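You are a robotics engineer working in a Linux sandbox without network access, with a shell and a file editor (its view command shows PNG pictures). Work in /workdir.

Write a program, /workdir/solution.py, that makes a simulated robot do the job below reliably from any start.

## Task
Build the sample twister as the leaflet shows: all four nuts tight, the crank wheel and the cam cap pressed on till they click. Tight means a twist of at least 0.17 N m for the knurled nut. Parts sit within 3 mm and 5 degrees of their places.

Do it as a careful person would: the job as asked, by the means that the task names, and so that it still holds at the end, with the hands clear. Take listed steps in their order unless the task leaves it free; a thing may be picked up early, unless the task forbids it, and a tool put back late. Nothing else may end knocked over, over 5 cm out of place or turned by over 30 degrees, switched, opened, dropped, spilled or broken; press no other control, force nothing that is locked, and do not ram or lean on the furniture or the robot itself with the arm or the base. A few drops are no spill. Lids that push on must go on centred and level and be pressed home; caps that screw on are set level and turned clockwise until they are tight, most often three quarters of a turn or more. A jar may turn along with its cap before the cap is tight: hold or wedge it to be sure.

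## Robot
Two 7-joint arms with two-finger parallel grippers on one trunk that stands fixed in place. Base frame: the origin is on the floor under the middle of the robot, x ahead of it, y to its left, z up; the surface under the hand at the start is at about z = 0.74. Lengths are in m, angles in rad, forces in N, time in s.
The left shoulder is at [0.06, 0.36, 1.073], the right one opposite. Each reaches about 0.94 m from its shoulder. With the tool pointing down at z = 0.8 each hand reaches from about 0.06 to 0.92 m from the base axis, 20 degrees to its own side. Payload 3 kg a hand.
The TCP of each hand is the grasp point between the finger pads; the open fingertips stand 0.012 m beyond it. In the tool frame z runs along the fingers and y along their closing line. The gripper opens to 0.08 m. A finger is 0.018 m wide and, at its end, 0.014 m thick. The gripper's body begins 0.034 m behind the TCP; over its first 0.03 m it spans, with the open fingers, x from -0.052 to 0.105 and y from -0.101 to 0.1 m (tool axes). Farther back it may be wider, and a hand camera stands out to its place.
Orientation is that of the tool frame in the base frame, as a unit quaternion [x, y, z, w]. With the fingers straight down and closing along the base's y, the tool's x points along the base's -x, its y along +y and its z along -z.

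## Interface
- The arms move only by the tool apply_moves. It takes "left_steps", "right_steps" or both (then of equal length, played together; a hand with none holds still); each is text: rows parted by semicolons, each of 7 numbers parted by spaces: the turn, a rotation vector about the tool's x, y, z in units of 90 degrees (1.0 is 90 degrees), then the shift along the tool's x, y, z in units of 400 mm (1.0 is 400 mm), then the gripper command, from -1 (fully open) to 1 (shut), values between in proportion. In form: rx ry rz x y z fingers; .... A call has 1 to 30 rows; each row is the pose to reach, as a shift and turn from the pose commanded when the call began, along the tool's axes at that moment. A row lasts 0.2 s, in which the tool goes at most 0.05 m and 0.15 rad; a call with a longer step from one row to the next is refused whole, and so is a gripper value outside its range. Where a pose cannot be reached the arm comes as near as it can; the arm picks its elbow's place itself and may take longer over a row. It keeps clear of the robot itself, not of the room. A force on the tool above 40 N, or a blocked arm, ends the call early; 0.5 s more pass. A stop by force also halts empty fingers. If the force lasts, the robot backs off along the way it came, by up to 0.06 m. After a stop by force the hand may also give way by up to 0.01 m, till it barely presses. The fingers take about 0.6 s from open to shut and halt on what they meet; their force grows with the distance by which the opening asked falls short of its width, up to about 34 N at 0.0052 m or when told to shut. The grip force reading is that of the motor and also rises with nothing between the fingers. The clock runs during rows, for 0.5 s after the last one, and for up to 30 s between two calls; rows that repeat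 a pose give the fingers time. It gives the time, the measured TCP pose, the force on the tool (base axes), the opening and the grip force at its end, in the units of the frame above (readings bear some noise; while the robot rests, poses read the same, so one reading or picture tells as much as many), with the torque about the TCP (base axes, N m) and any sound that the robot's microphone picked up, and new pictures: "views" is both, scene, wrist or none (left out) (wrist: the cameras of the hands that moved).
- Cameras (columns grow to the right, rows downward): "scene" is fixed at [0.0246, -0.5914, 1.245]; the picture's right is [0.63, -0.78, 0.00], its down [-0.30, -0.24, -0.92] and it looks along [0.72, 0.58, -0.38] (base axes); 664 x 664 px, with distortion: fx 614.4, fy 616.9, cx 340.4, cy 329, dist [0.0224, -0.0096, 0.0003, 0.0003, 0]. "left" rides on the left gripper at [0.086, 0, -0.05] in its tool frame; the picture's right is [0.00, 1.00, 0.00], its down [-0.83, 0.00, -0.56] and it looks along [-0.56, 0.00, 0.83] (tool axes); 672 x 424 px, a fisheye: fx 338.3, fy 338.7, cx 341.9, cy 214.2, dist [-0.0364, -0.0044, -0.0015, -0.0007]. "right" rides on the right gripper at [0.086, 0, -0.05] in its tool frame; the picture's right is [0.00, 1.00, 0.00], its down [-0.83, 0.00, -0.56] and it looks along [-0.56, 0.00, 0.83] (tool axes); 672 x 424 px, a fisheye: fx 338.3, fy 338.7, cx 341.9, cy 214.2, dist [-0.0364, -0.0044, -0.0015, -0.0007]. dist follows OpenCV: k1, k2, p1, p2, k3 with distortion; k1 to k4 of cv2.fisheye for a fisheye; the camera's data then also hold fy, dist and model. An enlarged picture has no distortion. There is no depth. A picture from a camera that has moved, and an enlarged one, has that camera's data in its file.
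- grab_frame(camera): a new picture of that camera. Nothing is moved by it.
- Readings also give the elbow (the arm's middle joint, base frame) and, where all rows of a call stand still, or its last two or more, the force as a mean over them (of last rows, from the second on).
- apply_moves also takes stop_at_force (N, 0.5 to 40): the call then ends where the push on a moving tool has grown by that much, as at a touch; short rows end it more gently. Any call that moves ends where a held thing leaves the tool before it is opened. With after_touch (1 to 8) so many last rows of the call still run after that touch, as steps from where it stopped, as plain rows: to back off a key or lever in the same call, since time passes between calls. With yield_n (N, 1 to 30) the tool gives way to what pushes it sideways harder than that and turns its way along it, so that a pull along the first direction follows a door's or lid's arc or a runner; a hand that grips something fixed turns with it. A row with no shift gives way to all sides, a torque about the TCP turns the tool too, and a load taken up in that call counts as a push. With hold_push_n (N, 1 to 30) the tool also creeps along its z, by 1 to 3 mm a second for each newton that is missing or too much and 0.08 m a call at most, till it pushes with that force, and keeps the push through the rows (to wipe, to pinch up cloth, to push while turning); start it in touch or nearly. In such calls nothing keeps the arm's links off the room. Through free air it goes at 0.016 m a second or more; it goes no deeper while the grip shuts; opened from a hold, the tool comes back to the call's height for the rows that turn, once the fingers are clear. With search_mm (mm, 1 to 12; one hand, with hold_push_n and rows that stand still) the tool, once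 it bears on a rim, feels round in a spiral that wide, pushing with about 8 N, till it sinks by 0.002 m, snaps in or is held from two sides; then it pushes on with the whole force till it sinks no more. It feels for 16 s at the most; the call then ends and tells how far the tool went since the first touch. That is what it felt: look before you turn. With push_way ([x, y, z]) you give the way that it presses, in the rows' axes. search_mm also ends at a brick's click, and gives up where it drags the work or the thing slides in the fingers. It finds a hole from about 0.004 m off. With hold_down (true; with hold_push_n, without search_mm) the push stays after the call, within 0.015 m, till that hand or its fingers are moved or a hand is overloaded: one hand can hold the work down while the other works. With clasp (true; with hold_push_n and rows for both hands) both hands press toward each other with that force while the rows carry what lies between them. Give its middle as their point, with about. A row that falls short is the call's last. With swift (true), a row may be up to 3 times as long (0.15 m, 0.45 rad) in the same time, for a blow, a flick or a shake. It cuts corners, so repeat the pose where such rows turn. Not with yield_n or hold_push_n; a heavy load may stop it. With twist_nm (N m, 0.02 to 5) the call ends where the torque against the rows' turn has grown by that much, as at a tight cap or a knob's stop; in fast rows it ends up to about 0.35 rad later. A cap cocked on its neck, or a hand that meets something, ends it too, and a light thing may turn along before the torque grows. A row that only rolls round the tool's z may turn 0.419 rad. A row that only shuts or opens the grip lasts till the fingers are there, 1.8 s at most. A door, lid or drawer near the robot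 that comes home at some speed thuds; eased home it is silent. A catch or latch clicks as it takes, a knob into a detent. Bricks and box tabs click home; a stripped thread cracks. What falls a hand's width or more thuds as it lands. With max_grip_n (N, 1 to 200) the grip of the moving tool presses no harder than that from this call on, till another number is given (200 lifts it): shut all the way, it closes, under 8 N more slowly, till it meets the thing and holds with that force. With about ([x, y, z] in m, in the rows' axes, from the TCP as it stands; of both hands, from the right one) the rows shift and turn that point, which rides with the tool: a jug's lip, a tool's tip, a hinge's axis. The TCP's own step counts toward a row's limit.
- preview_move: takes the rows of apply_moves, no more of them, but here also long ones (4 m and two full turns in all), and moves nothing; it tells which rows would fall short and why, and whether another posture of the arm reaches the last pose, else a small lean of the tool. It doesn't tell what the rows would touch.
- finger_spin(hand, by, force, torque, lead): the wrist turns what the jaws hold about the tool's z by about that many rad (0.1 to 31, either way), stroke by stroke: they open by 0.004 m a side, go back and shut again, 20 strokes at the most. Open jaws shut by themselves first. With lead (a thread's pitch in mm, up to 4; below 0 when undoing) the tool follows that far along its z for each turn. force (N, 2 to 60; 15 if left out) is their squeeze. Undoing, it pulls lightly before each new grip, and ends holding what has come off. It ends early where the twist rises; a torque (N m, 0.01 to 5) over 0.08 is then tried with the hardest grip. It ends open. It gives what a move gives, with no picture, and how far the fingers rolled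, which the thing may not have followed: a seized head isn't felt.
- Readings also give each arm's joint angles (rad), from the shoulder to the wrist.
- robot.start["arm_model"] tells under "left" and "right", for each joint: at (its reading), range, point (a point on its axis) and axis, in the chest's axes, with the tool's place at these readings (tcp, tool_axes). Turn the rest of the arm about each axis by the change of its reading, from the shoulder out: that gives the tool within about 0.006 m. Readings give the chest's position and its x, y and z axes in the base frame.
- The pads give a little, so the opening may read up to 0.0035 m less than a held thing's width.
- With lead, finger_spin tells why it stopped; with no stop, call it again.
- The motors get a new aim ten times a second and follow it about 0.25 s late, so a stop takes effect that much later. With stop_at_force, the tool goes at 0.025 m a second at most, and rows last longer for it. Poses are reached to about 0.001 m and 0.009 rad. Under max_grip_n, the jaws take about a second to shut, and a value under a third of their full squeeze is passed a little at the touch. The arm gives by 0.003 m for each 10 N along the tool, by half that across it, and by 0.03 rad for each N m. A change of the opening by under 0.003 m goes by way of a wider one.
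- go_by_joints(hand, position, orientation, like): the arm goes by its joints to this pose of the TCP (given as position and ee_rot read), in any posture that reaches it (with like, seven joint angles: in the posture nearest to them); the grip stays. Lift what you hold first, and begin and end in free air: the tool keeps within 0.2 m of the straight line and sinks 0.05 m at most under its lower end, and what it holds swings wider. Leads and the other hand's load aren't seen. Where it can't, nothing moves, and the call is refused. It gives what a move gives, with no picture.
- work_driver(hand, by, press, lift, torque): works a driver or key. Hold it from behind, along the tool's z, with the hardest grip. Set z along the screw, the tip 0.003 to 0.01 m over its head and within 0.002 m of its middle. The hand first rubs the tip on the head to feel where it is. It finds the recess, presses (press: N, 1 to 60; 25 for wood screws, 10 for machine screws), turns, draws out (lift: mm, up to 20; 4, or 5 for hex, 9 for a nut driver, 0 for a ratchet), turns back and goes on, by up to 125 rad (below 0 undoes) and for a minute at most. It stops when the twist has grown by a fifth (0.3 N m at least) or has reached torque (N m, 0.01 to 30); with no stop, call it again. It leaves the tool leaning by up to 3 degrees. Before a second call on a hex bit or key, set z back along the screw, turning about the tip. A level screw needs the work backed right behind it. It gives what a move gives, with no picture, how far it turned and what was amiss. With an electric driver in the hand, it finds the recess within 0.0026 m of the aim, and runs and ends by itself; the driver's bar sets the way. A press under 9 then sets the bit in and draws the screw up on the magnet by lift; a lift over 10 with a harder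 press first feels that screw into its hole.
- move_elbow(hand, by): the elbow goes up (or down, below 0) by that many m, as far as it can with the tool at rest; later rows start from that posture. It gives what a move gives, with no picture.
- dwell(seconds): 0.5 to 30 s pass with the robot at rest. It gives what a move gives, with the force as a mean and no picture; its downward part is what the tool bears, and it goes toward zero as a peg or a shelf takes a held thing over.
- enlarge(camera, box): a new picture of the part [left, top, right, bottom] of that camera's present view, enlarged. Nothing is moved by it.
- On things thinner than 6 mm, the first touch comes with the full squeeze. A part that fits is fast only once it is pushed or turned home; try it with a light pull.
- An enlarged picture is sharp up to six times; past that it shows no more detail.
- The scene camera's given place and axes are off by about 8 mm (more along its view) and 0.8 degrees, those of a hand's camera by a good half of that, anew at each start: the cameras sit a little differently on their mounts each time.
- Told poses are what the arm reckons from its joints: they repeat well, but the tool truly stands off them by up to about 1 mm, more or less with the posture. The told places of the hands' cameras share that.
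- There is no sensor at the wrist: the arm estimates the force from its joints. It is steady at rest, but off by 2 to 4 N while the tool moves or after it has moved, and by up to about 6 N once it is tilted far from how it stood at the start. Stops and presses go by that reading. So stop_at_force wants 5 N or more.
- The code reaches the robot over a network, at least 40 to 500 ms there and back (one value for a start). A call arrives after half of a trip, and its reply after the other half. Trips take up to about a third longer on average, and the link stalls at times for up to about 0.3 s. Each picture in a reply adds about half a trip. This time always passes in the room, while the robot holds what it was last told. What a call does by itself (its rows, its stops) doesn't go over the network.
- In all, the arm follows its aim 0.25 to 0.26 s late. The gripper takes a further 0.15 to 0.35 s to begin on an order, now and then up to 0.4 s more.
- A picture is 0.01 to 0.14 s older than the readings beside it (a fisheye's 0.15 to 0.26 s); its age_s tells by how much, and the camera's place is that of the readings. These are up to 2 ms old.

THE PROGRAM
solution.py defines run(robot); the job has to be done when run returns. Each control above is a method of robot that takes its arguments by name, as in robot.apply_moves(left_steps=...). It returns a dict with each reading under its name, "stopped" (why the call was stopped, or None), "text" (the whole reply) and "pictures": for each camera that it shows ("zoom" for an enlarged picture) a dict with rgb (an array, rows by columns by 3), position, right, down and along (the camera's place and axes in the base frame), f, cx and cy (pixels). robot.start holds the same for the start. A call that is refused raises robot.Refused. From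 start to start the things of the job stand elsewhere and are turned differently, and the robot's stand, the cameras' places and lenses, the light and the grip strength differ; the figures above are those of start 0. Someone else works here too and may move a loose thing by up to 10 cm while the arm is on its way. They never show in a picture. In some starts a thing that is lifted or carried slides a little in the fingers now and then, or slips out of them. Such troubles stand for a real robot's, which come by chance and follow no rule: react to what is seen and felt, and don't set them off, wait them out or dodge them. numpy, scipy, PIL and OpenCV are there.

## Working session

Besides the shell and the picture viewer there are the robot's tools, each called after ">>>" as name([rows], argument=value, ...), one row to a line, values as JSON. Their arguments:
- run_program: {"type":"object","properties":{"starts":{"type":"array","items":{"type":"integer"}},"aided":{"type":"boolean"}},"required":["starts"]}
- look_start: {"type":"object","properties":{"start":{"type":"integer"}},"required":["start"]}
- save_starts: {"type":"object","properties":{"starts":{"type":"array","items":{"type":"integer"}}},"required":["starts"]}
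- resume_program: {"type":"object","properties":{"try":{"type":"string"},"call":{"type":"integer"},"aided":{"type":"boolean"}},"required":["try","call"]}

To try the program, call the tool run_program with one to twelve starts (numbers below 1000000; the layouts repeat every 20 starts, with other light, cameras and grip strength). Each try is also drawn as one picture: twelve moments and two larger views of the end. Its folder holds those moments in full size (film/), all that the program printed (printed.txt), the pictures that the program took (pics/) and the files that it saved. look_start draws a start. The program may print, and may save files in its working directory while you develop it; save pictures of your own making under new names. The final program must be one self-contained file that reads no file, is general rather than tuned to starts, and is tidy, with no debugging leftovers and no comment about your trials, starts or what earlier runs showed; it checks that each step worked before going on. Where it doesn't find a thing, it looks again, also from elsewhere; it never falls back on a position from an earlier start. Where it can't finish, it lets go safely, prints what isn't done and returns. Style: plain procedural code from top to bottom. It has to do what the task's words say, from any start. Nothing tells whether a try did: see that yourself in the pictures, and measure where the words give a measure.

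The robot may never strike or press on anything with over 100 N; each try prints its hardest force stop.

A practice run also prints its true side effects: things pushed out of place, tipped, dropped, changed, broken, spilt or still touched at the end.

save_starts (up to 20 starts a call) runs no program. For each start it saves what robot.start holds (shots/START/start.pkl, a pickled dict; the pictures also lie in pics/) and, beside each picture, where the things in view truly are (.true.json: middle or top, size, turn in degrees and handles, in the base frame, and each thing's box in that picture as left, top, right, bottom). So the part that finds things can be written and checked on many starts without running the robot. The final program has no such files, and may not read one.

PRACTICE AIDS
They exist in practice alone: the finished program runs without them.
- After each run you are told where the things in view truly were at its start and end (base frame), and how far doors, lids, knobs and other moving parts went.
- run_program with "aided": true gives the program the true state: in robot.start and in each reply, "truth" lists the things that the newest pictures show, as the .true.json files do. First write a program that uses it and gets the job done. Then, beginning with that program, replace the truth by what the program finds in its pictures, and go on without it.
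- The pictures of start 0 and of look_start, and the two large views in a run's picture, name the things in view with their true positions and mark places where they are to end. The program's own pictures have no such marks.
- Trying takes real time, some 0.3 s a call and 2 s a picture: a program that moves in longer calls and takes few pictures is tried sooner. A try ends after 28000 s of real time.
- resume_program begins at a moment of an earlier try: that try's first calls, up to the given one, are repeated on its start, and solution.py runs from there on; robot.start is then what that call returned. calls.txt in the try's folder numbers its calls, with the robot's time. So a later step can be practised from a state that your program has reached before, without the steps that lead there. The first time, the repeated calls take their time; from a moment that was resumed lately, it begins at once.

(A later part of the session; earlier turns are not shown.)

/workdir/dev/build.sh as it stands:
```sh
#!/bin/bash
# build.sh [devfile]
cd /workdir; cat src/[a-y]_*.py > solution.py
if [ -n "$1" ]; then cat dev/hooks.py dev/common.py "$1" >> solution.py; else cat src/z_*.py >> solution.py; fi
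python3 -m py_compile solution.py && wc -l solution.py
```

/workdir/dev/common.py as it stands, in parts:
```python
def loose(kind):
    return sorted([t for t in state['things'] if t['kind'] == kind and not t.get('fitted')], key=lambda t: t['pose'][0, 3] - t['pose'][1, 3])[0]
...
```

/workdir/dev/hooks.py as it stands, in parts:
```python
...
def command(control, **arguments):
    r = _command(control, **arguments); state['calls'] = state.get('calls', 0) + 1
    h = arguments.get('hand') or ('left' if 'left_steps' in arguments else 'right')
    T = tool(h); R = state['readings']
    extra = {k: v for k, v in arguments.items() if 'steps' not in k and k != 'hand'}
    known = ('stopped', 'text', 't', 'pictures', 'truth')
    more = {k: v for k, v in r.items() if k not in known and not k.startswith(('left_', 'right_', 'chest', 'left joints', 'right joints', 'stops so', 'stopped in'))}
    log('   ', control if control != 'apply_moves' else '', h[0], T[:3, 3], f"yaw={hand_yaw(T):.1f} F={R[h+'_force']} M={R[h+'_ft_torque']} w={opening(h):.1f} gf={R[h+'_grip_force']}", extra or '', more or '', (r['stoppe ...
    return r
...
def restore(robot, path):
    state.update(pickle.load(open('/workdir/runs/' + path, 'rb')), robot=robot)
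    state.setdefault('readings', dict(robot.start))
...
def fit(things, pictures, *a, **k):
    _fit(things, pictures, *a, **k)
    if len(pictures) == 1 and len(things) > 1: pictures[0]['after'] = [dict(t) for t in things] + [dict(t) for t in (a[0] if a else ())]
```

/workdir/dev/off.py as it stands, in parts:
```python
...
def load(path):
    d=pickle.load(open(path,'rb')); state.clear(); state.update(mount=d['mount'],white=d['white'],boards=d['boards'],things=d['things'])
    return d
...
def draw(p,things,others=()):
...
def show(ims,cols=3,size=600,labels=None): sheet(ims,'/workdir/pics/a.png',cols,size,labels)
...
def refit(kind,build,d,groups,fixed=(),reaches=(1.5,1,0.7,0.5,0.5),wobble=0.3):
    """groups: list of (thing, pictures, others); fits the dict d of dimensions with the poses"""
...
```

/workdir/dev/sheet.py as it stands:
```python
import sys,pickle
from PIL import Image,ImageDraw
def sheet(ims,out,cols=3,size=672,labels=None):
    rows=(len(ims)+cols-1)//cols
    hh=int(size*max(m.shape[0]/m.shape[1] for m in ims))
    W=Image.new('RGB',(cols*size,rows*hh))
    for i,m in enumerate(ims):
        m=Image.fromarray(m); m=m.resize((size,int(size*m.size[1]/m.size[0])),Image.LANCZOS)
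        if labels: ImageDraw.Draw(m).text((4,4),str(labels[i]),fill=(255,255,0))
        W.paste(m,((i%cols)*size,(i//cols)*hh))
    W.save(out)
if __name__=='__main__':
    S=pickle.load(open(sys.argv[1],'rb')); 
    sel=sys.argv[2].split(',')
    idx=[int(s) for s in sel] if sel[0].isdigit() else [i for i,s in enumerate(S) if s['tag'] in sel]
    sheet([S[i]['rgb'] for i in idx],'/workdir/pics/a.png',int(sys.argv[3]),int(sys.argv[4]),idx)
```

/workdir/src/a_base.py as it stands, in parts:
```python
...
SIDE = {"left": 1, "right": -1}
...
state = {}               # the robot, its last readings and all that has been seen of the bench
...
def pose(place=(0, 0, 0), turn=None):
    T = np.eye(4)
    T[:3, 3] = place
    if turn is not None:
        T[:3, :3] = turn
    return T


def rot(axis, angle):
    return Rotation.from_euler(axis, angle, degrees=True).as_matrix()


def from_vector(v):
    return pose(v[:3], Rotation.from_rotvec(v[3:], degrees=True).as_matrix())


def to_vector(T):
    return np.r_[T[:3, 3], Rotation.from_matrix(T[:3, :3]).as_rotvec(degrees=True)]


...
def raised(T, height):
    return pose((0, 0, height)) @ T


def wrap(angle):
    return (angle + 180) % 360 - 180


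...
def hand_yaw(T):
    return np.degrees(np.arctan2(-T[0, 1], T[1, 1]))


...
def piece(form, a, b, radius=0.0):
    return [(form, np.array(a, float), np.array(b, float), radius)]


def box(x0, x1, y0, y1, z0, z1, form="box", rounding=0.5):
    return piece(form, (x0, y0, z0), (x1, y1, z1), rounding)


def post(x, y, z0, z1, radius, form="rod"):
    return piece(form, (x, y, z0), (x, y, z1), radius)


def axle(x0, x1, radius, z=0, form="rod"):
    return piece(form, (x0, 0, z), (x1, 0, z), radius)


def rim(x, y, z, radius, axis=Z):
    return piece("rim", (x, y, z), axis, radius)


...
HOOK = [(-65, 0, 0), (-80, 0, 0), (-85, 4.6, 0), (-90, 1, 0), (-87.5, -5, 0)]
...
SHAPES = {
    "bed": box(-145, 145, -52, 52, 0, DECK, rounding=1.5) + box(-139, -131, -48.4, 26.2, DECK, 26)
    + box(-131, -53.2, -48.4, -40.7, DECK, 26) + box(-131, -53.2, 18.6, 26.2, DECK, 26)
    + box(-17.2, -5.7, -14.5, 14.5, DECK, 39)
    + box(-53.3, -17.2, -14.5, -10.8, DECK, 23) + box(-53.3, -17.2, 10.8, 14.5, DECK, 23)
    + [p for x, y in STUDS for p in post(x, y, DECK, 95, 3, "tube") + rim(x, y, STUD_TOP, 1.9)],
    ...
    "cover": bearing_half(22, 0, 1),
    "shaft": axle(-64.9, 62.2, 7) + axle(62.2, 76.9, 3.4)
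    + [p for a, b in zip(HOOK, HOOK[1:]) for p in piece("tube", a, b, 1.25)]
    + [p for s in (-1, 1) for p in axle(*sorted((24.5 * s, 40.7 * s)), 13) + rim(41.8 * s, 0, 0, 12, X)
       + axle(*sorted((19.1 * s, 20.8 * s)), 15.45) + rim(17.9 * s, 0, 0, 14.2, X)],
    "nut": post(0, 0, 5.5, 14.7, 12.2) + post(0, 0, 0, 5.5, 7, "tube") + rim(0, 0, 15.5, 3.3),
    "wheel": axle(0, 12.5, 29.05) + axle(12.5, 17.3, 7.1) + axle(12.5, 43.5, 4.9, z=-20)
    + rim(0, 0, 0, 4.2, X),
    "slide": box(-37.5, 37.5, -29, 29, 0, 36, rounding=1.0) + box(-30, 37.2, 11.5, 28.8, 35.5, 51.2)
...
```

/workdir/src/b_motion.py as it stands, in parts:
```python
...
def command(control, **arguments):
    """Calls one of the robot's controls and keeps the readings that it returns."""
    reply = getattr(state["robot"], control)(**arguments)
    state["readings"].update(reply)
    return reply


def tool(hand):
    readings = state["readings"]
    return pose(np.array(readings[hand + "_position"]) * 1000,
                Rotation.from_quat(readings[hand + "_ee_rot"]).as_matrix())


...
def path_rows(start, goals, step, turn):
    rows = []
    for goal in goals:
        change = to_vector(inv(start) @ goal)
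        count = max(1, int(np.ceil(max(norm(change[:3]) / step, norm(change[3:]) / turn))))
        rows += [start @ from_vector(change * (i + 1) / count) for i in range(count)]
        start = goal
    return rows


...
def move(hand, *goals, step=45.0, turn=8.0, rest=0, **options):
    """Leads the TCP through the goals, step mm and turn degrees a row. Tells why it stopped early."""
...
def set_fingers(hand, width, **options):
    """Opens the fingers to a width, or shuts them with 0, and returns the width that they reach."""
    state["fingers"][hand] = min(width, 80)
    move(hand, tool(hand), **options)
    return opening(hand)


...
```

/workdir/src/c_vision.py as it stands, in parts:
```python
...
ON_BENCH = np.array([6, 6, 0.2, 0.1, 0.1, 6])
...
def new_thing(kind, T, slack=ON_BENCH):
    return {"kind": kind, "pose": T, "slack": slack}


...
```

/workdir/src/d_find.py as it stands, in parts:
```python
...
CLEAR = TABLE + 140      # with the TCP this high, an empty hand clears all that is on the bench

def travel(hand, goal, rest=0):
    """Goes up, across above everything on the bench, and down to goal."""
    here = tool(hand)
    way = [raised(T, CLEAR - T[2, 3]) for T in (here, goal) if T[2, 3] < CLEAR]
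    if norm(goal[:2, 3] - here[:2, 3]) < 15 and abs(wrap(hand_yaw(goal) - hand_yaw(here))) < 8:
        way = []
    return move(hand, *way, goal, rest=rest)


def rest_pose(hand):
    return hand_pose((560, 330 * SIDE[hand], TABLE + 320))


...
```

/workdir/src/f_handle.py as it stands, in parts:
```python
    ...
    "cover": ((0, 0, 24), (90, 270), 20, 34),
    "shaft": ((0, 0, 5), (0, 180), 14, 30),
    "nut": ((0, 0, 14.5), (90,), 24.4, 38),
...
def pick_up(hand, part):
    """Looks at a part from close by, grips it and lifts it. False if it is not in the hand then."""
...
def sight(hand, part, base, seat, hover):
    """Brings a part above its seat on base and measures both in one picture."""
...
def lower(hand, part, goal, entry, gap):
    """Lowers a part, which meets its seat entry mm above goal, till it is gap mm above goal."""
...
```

View /workdir/pics/a.png

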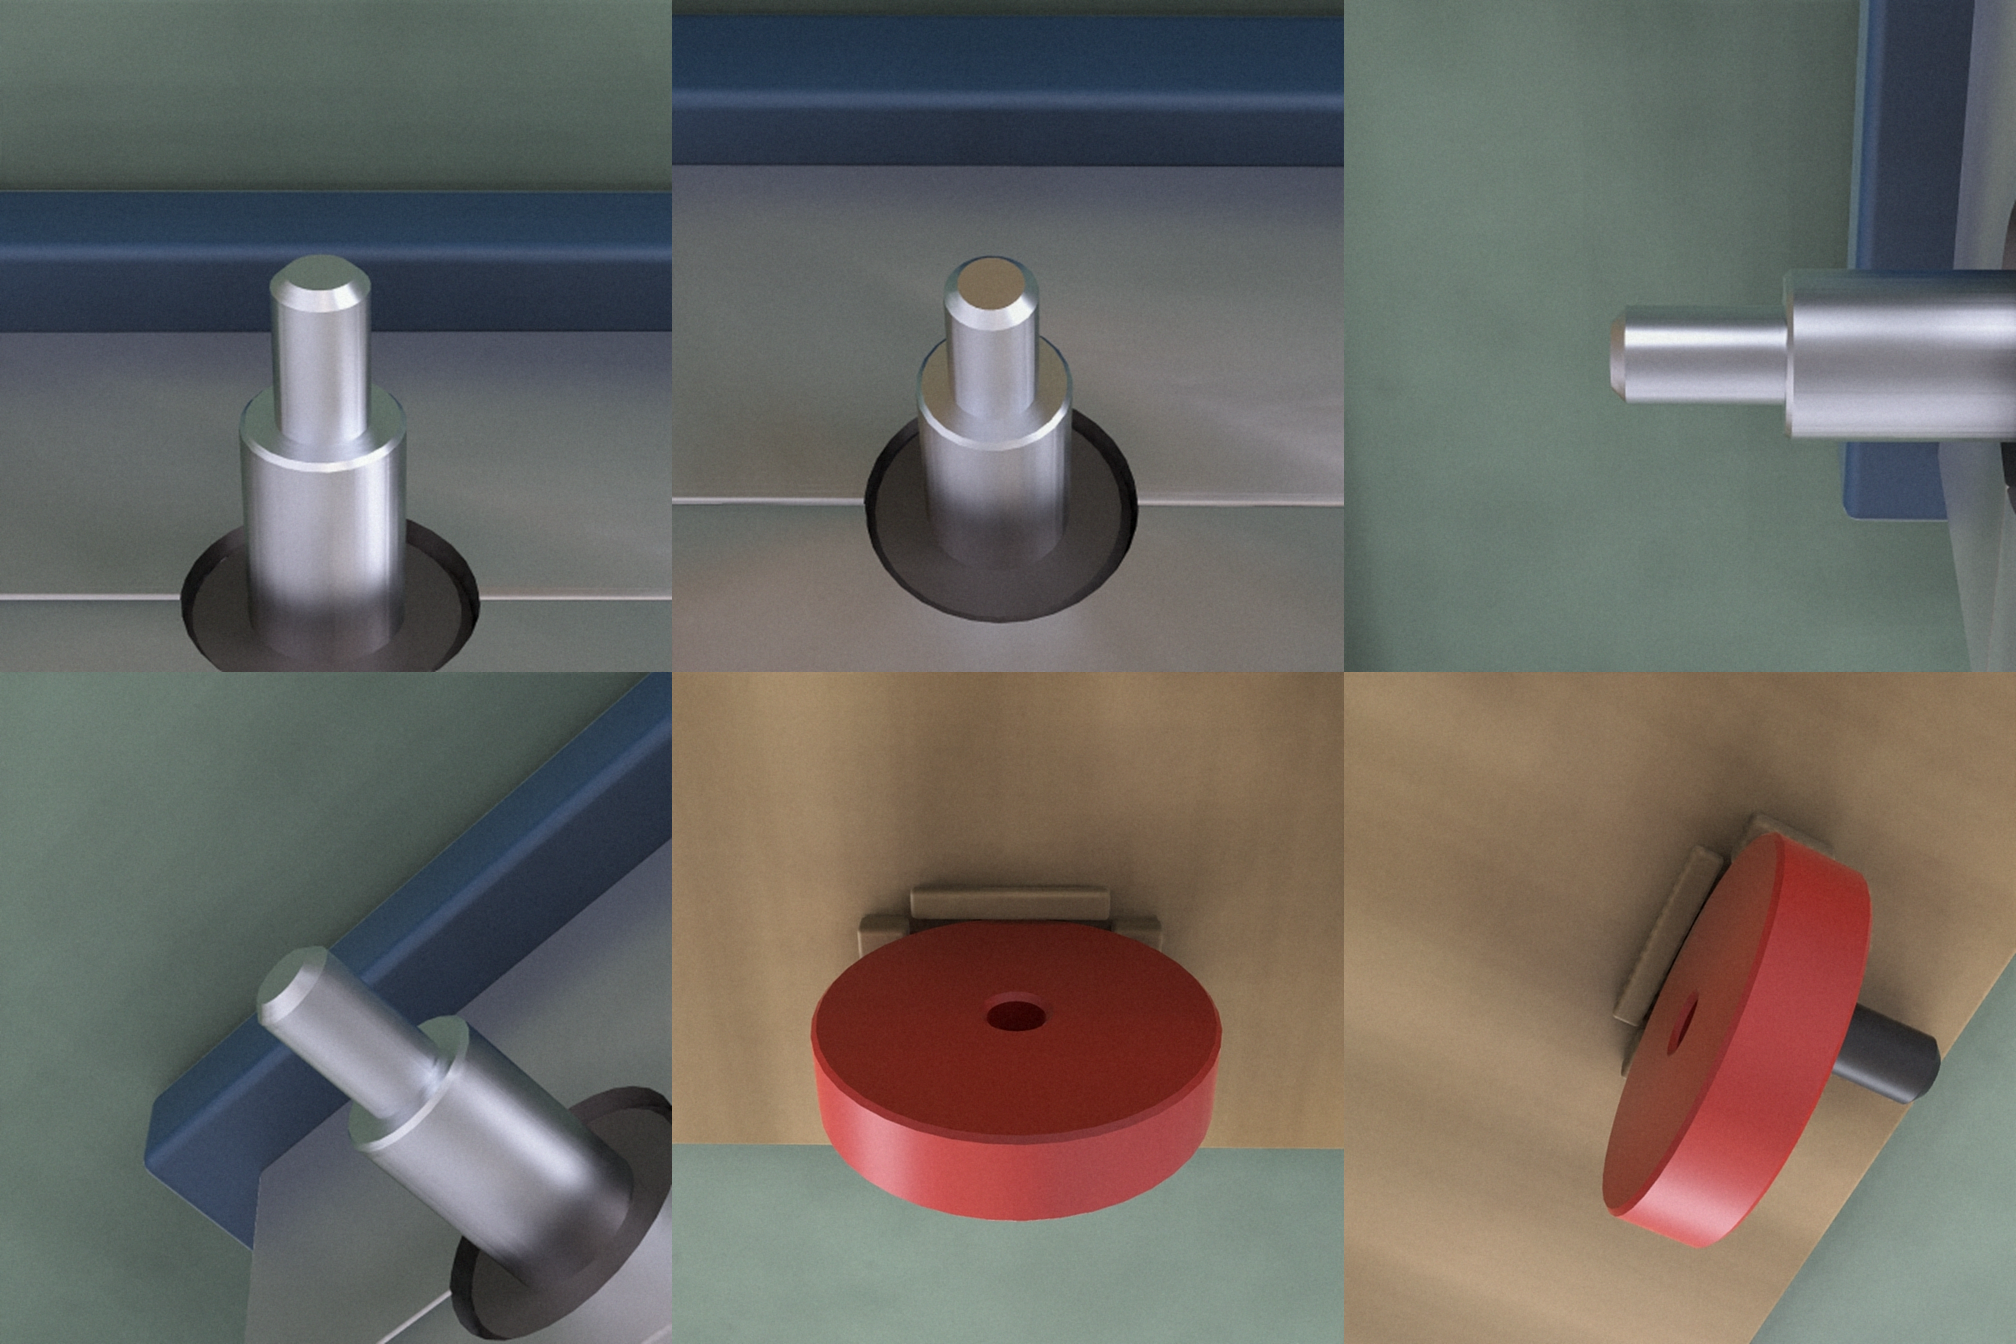

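```bash
cd /workdir && python3 - <<'E'
s=open('src/d_find.py').read()
old=s[s.index('def travel'):s.index('def rest_pose')]
new='''def wrist_turn(hand, T):
    """A pose's yaw, counted from the middle of the range that the wrist can turn through."""
    return wrap(hand_yaw(T) + 65 * SIDE[hand])


def travel(hand, goal, rest=0):
    """Goes up, across above everything on the bench, and down to goal."""
    here = tool(hand)
    turn = wrist_turn(hand, goal) - wrist_turn(hand, here)
    if norm(goal[:2, 3] - here[:2, 3]) < 15 and abs(turn) < 8:
        return move(hand, goal, rest=rest)
    up, over = (raised(T, max(0, CLEAR - T[2, 3])) for T in (here, goal))
    halfway = pose((up + over)[:3, 3] / 2, rot("z", turn / 2) @ up[:3, :3])
    return move(hand, up, halfway, over, goal, rest=rest)


'''
s=s.replace(old,new)
open('src/d_find.py','w').write(s)
s=open('src/b_motion.py').read()
s=s.replace('''        count = max(1, int(np.ceil(max(norm(change[:3]) / step, norm(change[3:]) / turn))))
        rows += [start @ from_vector(change * (i + 1) / count) for i in range(count)]
        start = goal
    return rows''','''        count = int(np.ceil(max(norm(change[:3]) / step, norm(change[3:]) / turn) - 1e-6))
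        rows += [start @ from_vector(change * (i + 1) / count) for i in range(count)]
        start = goal
    return rows or [start]''')
open('src/b_motion.py','w').write(s)
s=open('src/f_handle.py').read()
s=s.replace('"shaft": ((0, 0, 5), (0, 180), 14, 30)','"shaft": ((0, 0, 5), (180, 0), 14, 30)')
open('src/f_handle.py','w').write(s)
E
cat > dev/exp.py <<'E'
def nutyaw():
    return [t['yaw'] for t in state['robot'].grab_frame(camera='scene')['truth'] if t['name']=='knurled nut' and t['centre'][2]>0.8]
def main(robot):
    restore(robot, '013_start0/state_nut1.pkl'); bed = state['bed']; hand = 'right'
    T = raised(tool(hand), -58.5)
    move(hand, T, step=10); set_fingers(hand, 0)
    print(nutyaw())
    for a in [2]*8 + [4]*4 + [10]*3:
        move(hand, tool(hand) @ pose(turn=rot('z', a)), turn=2)
        r = state['readings']; print(f"{hand_yaw(tool(hand)):.1f}:{r['right_ft_torque'][2]}", end=' ')
    print(nutyaw(), [l for l in r['text'].split('\n') if 'sound' in l or 'heard' in l])
    set_fingers(hand, 38); move(hand, raised(tool(hand), 40))
    part = loose('nut'); seat = pose((125, -30, 82))
    assert pick_up(hand, part)
    sight(hand, part, bed, seat, 28)
    lower(hand, part, bed['pose'] @ seat, 14, 0)
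    for i in range(3):
        r = command('finger_spin', hand=hand, by=31, force=15, torque=0.35, lead=1.0)
        print({k: v for k, v in r.items() if not k.startswith(('left', 'chest', 'right_j', 'right_e', 'text', 'right_f', 'right_m'))})
        if r['stopped']: break
    set_fingers(hand, 0)
    print(nutyaw())
    for a in [2]*8 + [4]*4 + [10]*3:
        move(hand, tool(hand) @ pose(turn=rot('z', a)), turn=2)
        r = state['readings']; print(f"{hand_yaw(tool(hand)):.1f}:{r['right_ft_torque'][2]}", end=' ')
    print(nutyaw())
    for a in [-2]*8 + [-4]*4 + [-10]*3:
        move(hand, tool(hand) @ pose(turn=rot('z', a)), turn=2)
        r = state['readings']; print(f"{hand_yaw(tool(hand)):.1f}:{r['right_ft_torque'][2]}", end=' ')
    print(nutyaw())
E
dev/build.sh dev/exp.py
```

```text
1197 solution.py
```

>>> resume_program(try="013_start0", call=165, aided=true)

```text
start 0: the program ran to its end; ended at 796 s after 72 calls; force stops 0; side effects: tw nut is still touched; picture: runs/014_start0/film.png
truly, at the start (base frame, m): twister bed middle [0.826, 0.053, 0.788], turned -104.0 degrees; bearing block middle [0.721, -0.187, 0.771], turned -90.0 degrees; bearing cover middle [0.828, -0.187, 0.76], turned -90.0 degrees; bearing block middle [0.721, -0.242, 0.771], turned -90.0 degrees; bearing cover middle [0.828, -0.242, 0.76], turned -90.0 degrees; twister shaft middle [0.631, -0.262, 0.764], turned 0.0 degrees; tailstock slide middle [0.656, 0.31, 0.781], turned -90.0 degrees; tailstock spring middle [0.647, 0.435, 0.759], turned 180.0 degrees; brass jaw middle [0.746, 0.31, 0.757], turned -90.0 degrees; cam lever middle [0.781, 0.425, 0.756], turned -90.0 degrees; knurled nut middle [0.846, -0.307, 0.757], turned -90.0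 degrees; knurled nut middle [0.794, -0.307, 0.757], turned -90.0 degrees; knurled nut middle [0.846, -0.367, 0.757], turned -90.0 degrees; knurled nut middle [0.731, -0.307, 0.757], turned -90.0 degrees; red crank wheel middle [0.749, -0.385, 0.778], turned 180.0 degrees; black cam cap middle [0.821, 0.31, 0.757], turned -90.0 degrees
truly, at the end (base frame, m): twister bed middle [0.651, 0.052, 0.788], turned -91.0 degrees; bearing block middle [0.65, -0.008, 0.778], turned -91.0 degrees; bearing cover middle [0.65, -0.008, 0.811], turned -91.0 degrees; bearing block middle [0.649, -0.073, 0.778], turned -91.0 degrees; bearing cover middle [0.649, -0.073, 0.811], turned -91.0 degrees; twister shaft middle [0.65, -0.032, 0.799], turned 179.0 degrees; tailstock slide middle [0.656, 0.31, 0.781], turned -90.0 degrees; tailstock spring middle [0.647, 0.435, 0.759], turned 180.0 degrees; brass jaw middle [0.746, 0.31, 0.757], turned -90.0 degrees; cam lever middle [0.781, 0.425, 0.756], turned -90.0 degrees; knurled nut middle [0.846, -0.307, 0.757], turned -90.0 degrees; knurled nut middle [0.618, -0.072, 0.83], turned -171.0 degrees; knurled nut middle [0.846, -0.367, 0.757], turned -90.0 degrees; knurled nut middle [0.68, -0.009, 0.83], turned -104.0 degrees; red crank wheel middle [0.749, -0.385, 0.778], turned 180.0 degrees; black cam cap middle [0.821, 0.31, 0.757], turned -90.0 degrees
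, 0.084, 0.044], 'yaw': -91.0, 'tilt': 0, 'foot_top_z': [0.756, 0.8]}, {'name': 'bearing cover', 'centre': [0.65, -0.008, 0.811], 'size': [0.02, 0.084, 0.022], 'yaw': -91.0, 'tilt': 0, 'foot_top_z': [0.8, 0.822]}, {'name': 'bearing block', 'centre': [0.649, -0.073, 0.778], 'size': [0.02, 0.084, 0.044], 'yaw': -91.0, 'tilt': 0, 'foot_top_z': [0.756, 0.8]}, {'name': 'bearing cover', 'centre': [0.649, -0.073, 0.811], 'size': [0.02, 0.084, 0.022], 'yaw': -91.0, 'tilt': 0, 'foot_top_z': [0.8, 0.822]}, {'name': 'twister shaft', 'centre': [0.65, -0.032, 0.799], 'size': [0.031, 0.031, 0.168], 'yaw': 179.0, 'tilt': 90, 'foot_top_z': [0.781, 0.818]}, {'name': 'tailstock slide', 'centre': [0.656, 0.31, 0.781], 'size': [0.075, 0.058, 0.065], 'yaw': -90.0, 'tilt': 0, 'foot_top_z': [0.749, 0.814]}, {'name': 'tailstock spring', 'centre': [0.647, 0.435, 0.759], 'size': [0.02, 0.02, 0.035], 'yaw': 180.0, 'tilt': 90, 'foot_top_z': [0.748, 0.77]}, {'name': 'brass jaw', 'centre': [0.746, 0.31, 0.757], 'size': [0.05, 0.013, 0.016], 'yaw': -90.0, 'tilt': 0, 'foot_top_z': [0.749, 0.765]}, {'name': 'cam lever', 'centre': [0.781, 0.425, 0.756], 'size': [0.03, 0.081, 0.014], 'yaw': -90.0, 'tilt': 0, 'foot_top_z': [0.749, 0.763]}, {'name': 'knurled nut', 'centre': [0.846, -0.307, 0.757], 'size': [0.025, 0.025, 0.016], 'yaw': -90.0, 'tilt': 0, 'foot_top_z': [0.749, 0.765]}, {'name': 'knurled nut', 'centre': [0.618, -0.072, 0.83], 'size': [0.025, 0.025, 0.016], 'yaw': 147.0, 'tilt': 0, 'foot_top_z': [0.822, 0.838]}, {'name': 'knurled nut', 'centre': [0.846, -0.367, 0.757], 'size': [0.025, 0.025, 0.016], 'yaw': -90.0, 'tilt': 0, 'foot_top_z': [0.749, 0.765]}, {'name': 'knurled nut', 'centre': [0.68, -0.009, 0.83], 'size': [0.025, 0.025, 0.016], 'yaw': -104.0, 'tilt': 0, 'foot_top_z': [0.822, 0.838]},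 {'name': 'red crank wheel', 'centre': [0.749, -0.385, 0.778], 'size': [0.058, 0.058, 0.044], 'yaw': 180.0, 'tilt': 90, 'foot_top_z': [0.748, 0.808]}, {'name': 'black cam cap', 'centre': [0.821, 0.31, 0.757], 'size': [0.018, 0.018, 0.016], 'yaw': -90.0, 'tilt': 0, 'foot_top_z': [0.749, 0.764]}], 'pictures': {}}
[147.0, -104.0]
-13.6:0.45 -15.2:0.42 -17.0:0.44 -19.3:0.38 -21.4:0.33 -23.2:0.5 -25.4:0.46 -27.5:0.27 -31.6:0.33 -35.3:0.21 -39.6:0.22 -43.8:0.02 -54.2:0.12 -63.8:0.2 -73.4:0.28 [138.0, -104.0]
-72.0:0.13 -69.8:0.27 -67.8:0.25 -66.2:-0.13 -64.3:-0.33 -62.7:-0.37 -60.8:-0.52 -58.5:-0.31 -54.6:-0.2 -50.4:-0.2 -46.2:-0.21 -42.3:-0.11 -32.2:-0.03 -21.9:-0.09 -12.1:0.03 [-171.0, -104.0]
```

```bash
cd /workdir && head -c 900 runs/014_start0/printed.txt; echo; grep -E 'finger_spin|sight|left ' runs/014_start0/log.txt | cut -c1-300; sed -i "s/known = ('stopped', 'text', 't', 'pictures', 'truth')/known = ('stopped', 'text', 't', 'pictures', 'truth', 'right_mean force')/" dev/hooks.py
```

```text
[-89.0]
13.5:0.28 11.3:0.48 9.4:0.25 7.3:0.32 5.5:0.19 3.4:0.29 1.1:0.14 -0.5:0.3 -4.6:0.36 -9.0:0.2 -13.0:0.21 -16.9:-0.06 -27.1:-0.05 -36.1:0.46 -46.6:0.27 [-104.0] []
{'stopped': None, 't': 647.2, 'right_position': [0.6188, -0.0721, 0.8486], 'right_grip_width': 0.0386, 'right_grip_force': 0.0, 'fingers rolled': 17.453, 'strokes': 7, 'truth': [{'name': 'twister bed', 'centre': [0.651, 0.052, 0.788], 'size': [0.29, 0.104, 0.096], 'yaw': -91.0, 'tilt': 0, 'foot_top_z': [0.74, 0.836]}, {'name': 'bearing block', 'centre': [0.65, -0.008, 0.778], 'size': [0.02, 0.084, 0.044], 'yaw': -91.0, 'tilt': 0, 'foot_top_z': [0.756, 0.8]}, {'name': 'bearing cover', 'centre': [0.65, -0.008, 0.811], 'size': [0.02, 0.084, 0.022], 'yaw': -91.0, 'tilt': 0, 'foot_top_z': [0.8, 0.822]}, {'name': 'bearing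 block', 'centre': [0.649, -0.073, 0.778], 'size': [0.02, 0.084, 0.044], 'yaw': -91.0, 'tilt': 0, 'foot_top
[193 t=575] sight nut(616.5,-71.3,855.0,-90.9|0.70) bed(651.3,53.4,740.2,-91.1|0.66) slid [ 1.32  0.29 -1.56  0.05 -0.81 -0.  ] base [-0.58  1.37 -1.6  -0.19 -0.06  0.13]
[198 t=582] left 14.461479135137893 off aim [  0.16   0.12 -14.46  -0.13  -0.03  -0.34]
[199 t=647]     finger_spin r [618.8 -72.1 848.6] yaw=-102.1 F=[0.0, 0.0, 2.6] M=[-0.11, 0.06, 0.18] w=38.6 gf=0.0 {'by': 31, 'force': 15, 'torque': 0.35, 'lead': 1.0} {'fingers rolled': 17.453, 'strokes': 7} 
[200 t=709]     finger_spin r [618.6 -72.3 845.9] yaw=-102.3 F=[-1.3, 0.3, 1.5] M=[-0.02, -0.13, 0.09] w=35.8 gf=0.0 {'by': 31, 'force': 15, 'torque': 0.35, 'lead': 1.0} {'fingers rolled': 15.708, 'strokes': 6} 
[201 t=757]     finger_spin r [618.7 -72.5 845. ] yaw=-12.2 F=[-0.7, -0.5, 2.6] M=[0.12, -0.08, -0.02] w=36.2 gf=0.0 {'by': 31, 'force': 15, 'torque': 0.35, 'lead': 1.0} {'fingers rolled': 7.679, 'strokes': 5} the twist at the wrist rose to the torque asked for
```

```bash
cd /workdir && cat > dev/fit2.py <<'E'
exec(open('/workdir/dev/off.py').read())
def shots(run):
    d=pickle.load(open(f'runs/{run}/shots.pkl','rb')); S=d['shots']
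    for i,p in enumerate(S): p['next']=p.get('after') or (S[i+1]['things'] if i+1<len(S) else d['things'])
    return S
load('runs/012_start0/shots.pkl')
A,B,C=shots('012_start0'),shots('013_start0'),shots('011_start0')
def near(p,kind,place):
    return dict(min([t for t in p['next'] if t['kind']==kind],key=lambda t:norm(t['pose'][:3,3]-place)))
# nut
def nut(d): return post(0,0,d['z0'],d['z1'],12.35)+post(0,0,0,d['z0'],7,'tube')+rim(0,0,15.6,d['r1'])+rim(0,0,15.6,d['r2'])+rim(0,0,d['z3'],d['r3'])
d=dict(z0=6,z1=14.7,r1=11.4,r2=4,z3=14.9,r3=3.2); SHAPES['nut']=nut(d)
G=[]
sl=np.array([3,3,2,.3,.3,.1])
for p,place in ((A[0],None),(A[1],'h'),(A[2],'h'),(A[3],'h'),(A[4],'h'),(A[5],'h'),(B[0],(679,-8,822))):
    if place=='h': t=new_thing('nut',pose(p['tool'][:3,3]-(0,0,14.5)),sl)
    else: t=near(p,'nut',p['tool'][:3,3]); t['slack']=sl
    fit([t],[p]); G.append((t,[p],[]))
refit('nut',nut,d,G,wobble=0.01)
print([t['pose'][:3,3]-p[0]['tool'][:3,3] for t,p,_ in G])
ims=[draw(g[1][0],[g[0]]) for g in G[2:4]]
# wheel
def wheel(d): return axle(d['c'],d['t']-d['c'],29.0)+rim(0,0,0,29-d['c2'],X)+rim(d['t'],0,0,29-d['c2'],X)+rim(0,0,0,d['h1'],X)+axle(d['t'],17.3,7.1)+axle(d['t'],d['l'],d['hr'],z=-20)
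d=dict(c=.8,c2=.8,t=13,h1=4.8,l=43,hr=5); SHAPES['wheel']=wheel(d)
t=near(B[5],'wheel',0); t['slack']=np.array([3,3,1,1,1,3.]); fit([t],B[5:7],wobble=0.5); refit('wheel',wheel,d,[(t,B[5:7],[])],fixed=('l',),wobble=0.5); print(t['pose'][:3,3])
ims+=[draw(p,[t]) for p in B[5:7]]
def shaft(d): return (axle(-64.9+.7,d['x1'],7)+rim(-64.9,0,0,6.3,X)+rim(d['x2'],0,0,d['r2'],X)+axle(d['x2'],d['x3'],d['r3'],form='tube')+rim(d['x3'],0,0,d['r3'],X)+rim(d['x4'],0,0,d['r4'],X)
    + [p for a, b in zip(HOOK, HOOK[1:]) for p in piece("tube", a, b, 1.25)]
    + [p for s in (-1, 1) for p in axle(*sorted((24.5 * s, 40.7 * s)), 13) + rim(41.8 * s, 0, 0, 12, X)
       + axle(*sorted((19.1 * s, 20.8 * s)), 15.45) + rim(17.9 * s, 0, 0, 14.2, X)])
d=dict(x1=61.7,x2=62.4,r2=6.3,x3=76,r3=4,x4=77.2,r4=2.8); SHAPES['shaft']=shaft(d)
P=B[1:5]; t=near(B[1],'shaft',0); oth=[o for o in B[1]['next'] if o['kind'] in('block','cover')]; t['slack']=np.array([1,1,1,.1,.1,.1])
Q=[C[i] for i in (7,8,10,11)]
fit([t],P+Q,oth,wobble=1); refit('shaft',shaft,d,[(t,P+Q,oth)],wobble=1); print(t['pose'][:3,3],[p['shift'] for p in P+Q])
ims+=[draw(p,[t],oth) for p in (B[1],B[3])]
show(ims,3,600)
E
python3 dev/fit2.py
```

```text
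nut {'z0': 5.52, 'z1': 14.87, 'r1': 11.48, 'r2': 4.07, 'z3': 14.82, 'r3': 3.2} [0.82, 0.71, 0.89, 0.91, 0.92, 0.85, 0.83]
[array([ 63.98,   0.01, -74.94]), array([ -1.04,   0.62, -12.92]), array([ -0.72,   0.73, -13.  ]), array([ -1.2 ,  -0.07, -12.68]), array([ -0.69,  -0.2 , -12.2 ]), array([  0.12,   1.73, -13.15]), array([ -0.58,   0.85, -72.44])]
wheel {'c': -0.01, 'c2': -0.01, 't': 12.54, 'h1': 3.93, 'l': 43.0, 'hr': 4.87} [0.97, 0.92]
[ 749.69 -363.3   778.85]
shaft {'x1': 62.3, 'x2': 62.32, 'r2': 7.04, 'x3': 75.73, 'r3': 4.05, 'x4': 76.91, 'r4': 2.82} [0.87, 0.82, 0.81, 0.85, 0.09, 0.68, 0.54, 0.66]
[649.09 -38.69 800.15] [array([-0.13,  0.13, -0.12]), array([0.03, 0.59, 0.07]), array([-0.29, -0.1 , -0.07]), array([-0.22, -0.21, -0.1 ]), array([ 0.1 , -1.22, -0.03]), array([-0.32,  0.34, -0.03]), array([0.27, 0.37, 0.1 ]), array([ 0.61,  0.08, -0.03])]
```

View /workdir/pics/a.png

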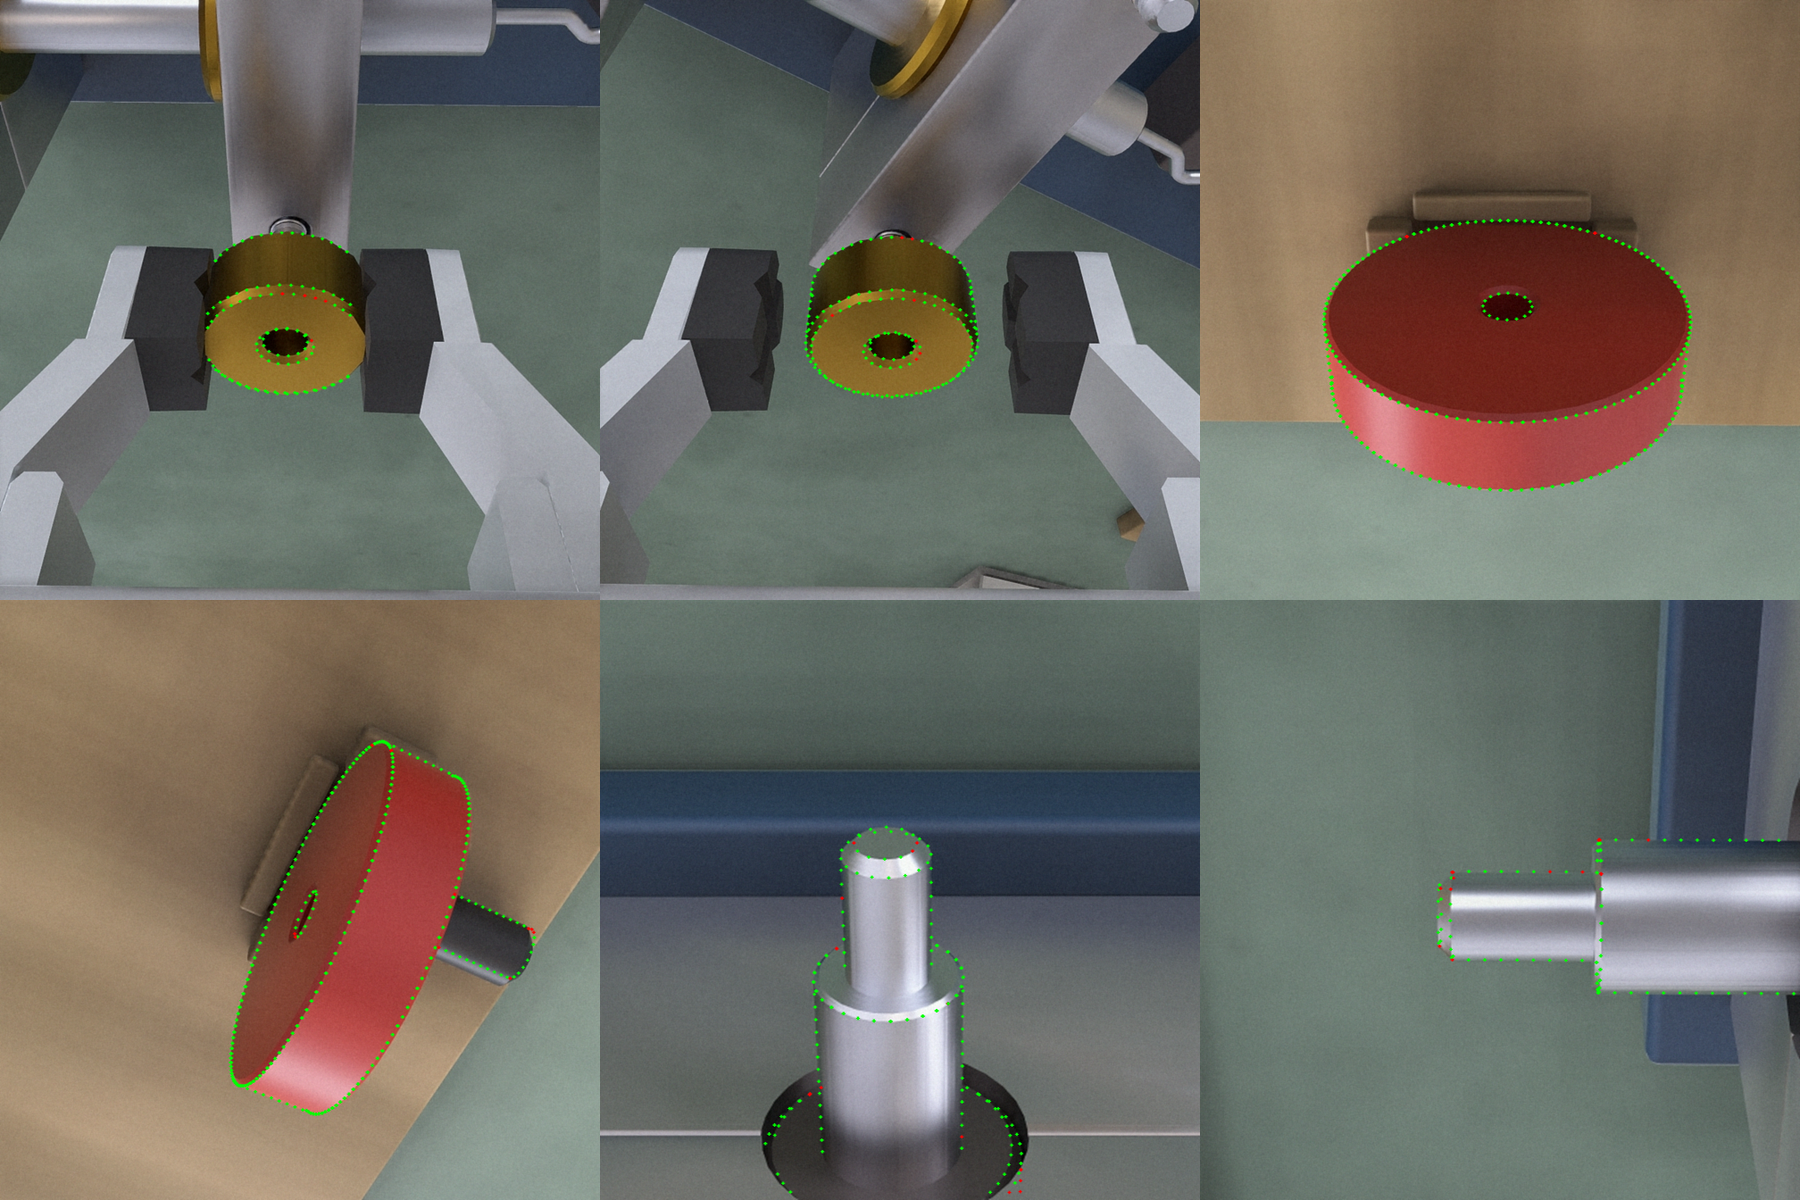

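```bash
cd /workdir && python3 - <<'E'
s=open('src/a_base.py').read()
s=s.replace('''    "shaft": axle(-64.9, 62.2, 7) + axle(62.2, 76.9, 3.4)
''','''    "shaft": axle(-64.9, 62.3, 7) + axle(62.3, 75.7, 4) + rim(76.9, 0, 0, 2.8, X)
''')
s=s.replace('''"nut": post(0, 0, 5.5, 14.7, 12.2) + post(0, 0, 0, 5.5, 7, "tube") + rim(0, 0, 15.5, 3.3),''','''"nut": post(0, 0, 5.5, 14.85, 12.35) + post(0, 0, 0, 5.5, 7, "tube")
    + rim(0, 0, 15.6, 11.5) + rim(0, 0, 15.6, 4.05) + rim(0, 0, 14.85, 3.2),''')
s=s.replace("+ rim(0, 0, 0, 4.2, X),","+ rim(0, 0, 0, 4, X),")
open('src/a_base.py','w').write(s)
E
cat >> dev/off.py <<'E'
def shots(run):
    d=pickle.load(open(f'/workdir/runs/{run}/shots.pkl','rb')); S=d['shots']
    for i,p in enumerate(S): p['next']=p.get('after') or (S[i+1]['things'] if i+1<len(S) else d['things'])
    return S
def near(p,kind,place):
    return dict(min([t for t in p['next'] if t['kind']==kind],key=lambda t:norm(t['pose'][:3,3]-place)))
E
cat > dev/fit3.py <<'E'
exec(open('/workdir/dev/off.py').read())
load('runs/012_start0/shots.pkl')
O,C,A,B,D=shots('010_start0'),shots('011_start0'),shots('012_start0'),shots('013_start0'),shots('014_start0')
def bed(d):
    k=d['deck']
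    return (box(-145, 145, -52, 52, d['z0'], k, rounding=d['r']) + box(d['e0'], d['e1'], d['f0'], d['b1'], k, d['rt'],rounding=d['r2'])
    + box(d['e1'], d['x1'], d['f0'], d['f1'], k, d['rt'],rounding=d['r2']) + box(d['e1'], d['x1'], d['b0'], d['b1'], k, d['rt'],rounding=d['r2'])
    + box(d['a0'], d['a1'], -d['aw'], d['aw'], k, d['at'],rounding=d['r2'])
    + box(d['c0'], d['a0'], -d['aw'], -d['cw'], k, d['ct'],rounding=d['r2']) + box(d['c0'], d['a0'], d['cw'], d['aw'], k, d['ct'],rounding=d['r2'])
    + [p for x in (d['s0'],d['s1']) for y in (d['sy']+30,d['sy']-30) for p in post(x, y, k, d['sh'], d['sr'], "tube") + rim(x, y, d['st'], d['tr'])])
d=dict(deck=16,z0=0,r=1.5,r2=.5,e0=-139,e1=-131,f0=-48.4,f1=-40.7,b0=18.6,b1=26.2,rt=26,x1=-53.2,a0=-17.2,a1=-5.7,aw=14.5,at=39,c0=-53.3,cw=10.8,ct=23,s0=60,s1=125,sy=0,sh=95,sr=3,st=96,tr=1.9)
P=[O[15],O[17]]+[C[i] for i in (1,2,4,5,7,8,10,11,13,14)]+[A[1],B[0],D[1]]
t=near(C[2],'bed',0); t['pose']=pose((650.5,52.7,740),rot('z',-91.3)); t['slack']=np.array([2,2,.01,.01,.01,1.])
parts=[dict(x,slack=ON_BENCH) for x in O[10]['things'] if x['kind'] in('block','cover','nut','wheel')]
R=[p for p in O[2:12] if p['hand']=='right']
# static refit with per-picture occluders
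import types
_me=match_edges
def match_edges(thing,p,others,reach): 
    if thing['kind']=='bed': return _me(thing,p,[o for o in p['next'] if o['kind']!='bed'],reach) if any(p is q for q in P) else None
    return _me(thing,p,others,reach) if not any(p is q for q in P) else None
for it in range(3):
    print(to_vector(state['mount']['right']))
    fit([t]+parts,P+R+[O[16]],reaches=(2,1.2,.7,.7),wobble=.3,calibrate=True)
    refit('bed',bed,d,[(t,P,[])],fixed=('sr',),wobble=.3)
print(to_vector(state['mount']['right']),to_vector(t['pose'])); print(np.array([p['shift'] for p in P]).T)
show([draw(p,[t]) for p in (P[1],P[3],P[7],P[13])],2,800)
E
python3 dev/fit3.py
```

```text
[ 2.78  4.28 -9.77 -0.19 -0.45 -0.15]Traceback (most recent call last):
  File "/workdir/dev/fit3.py", line 25, in <module>
    refit('bed',bed,d,[(t,P,[])],fixed=('sr',),wobble=.3)
    ~~~~~^^^^^^^^^^^^^^^^^^^^^^^^^^^^^^^^^^^^^^^^^^^^^^^^
  File "<string>", line 51, in refit
ValueError: operands could not be broadcast together with shapes (1477,3) (1320,3) 
```

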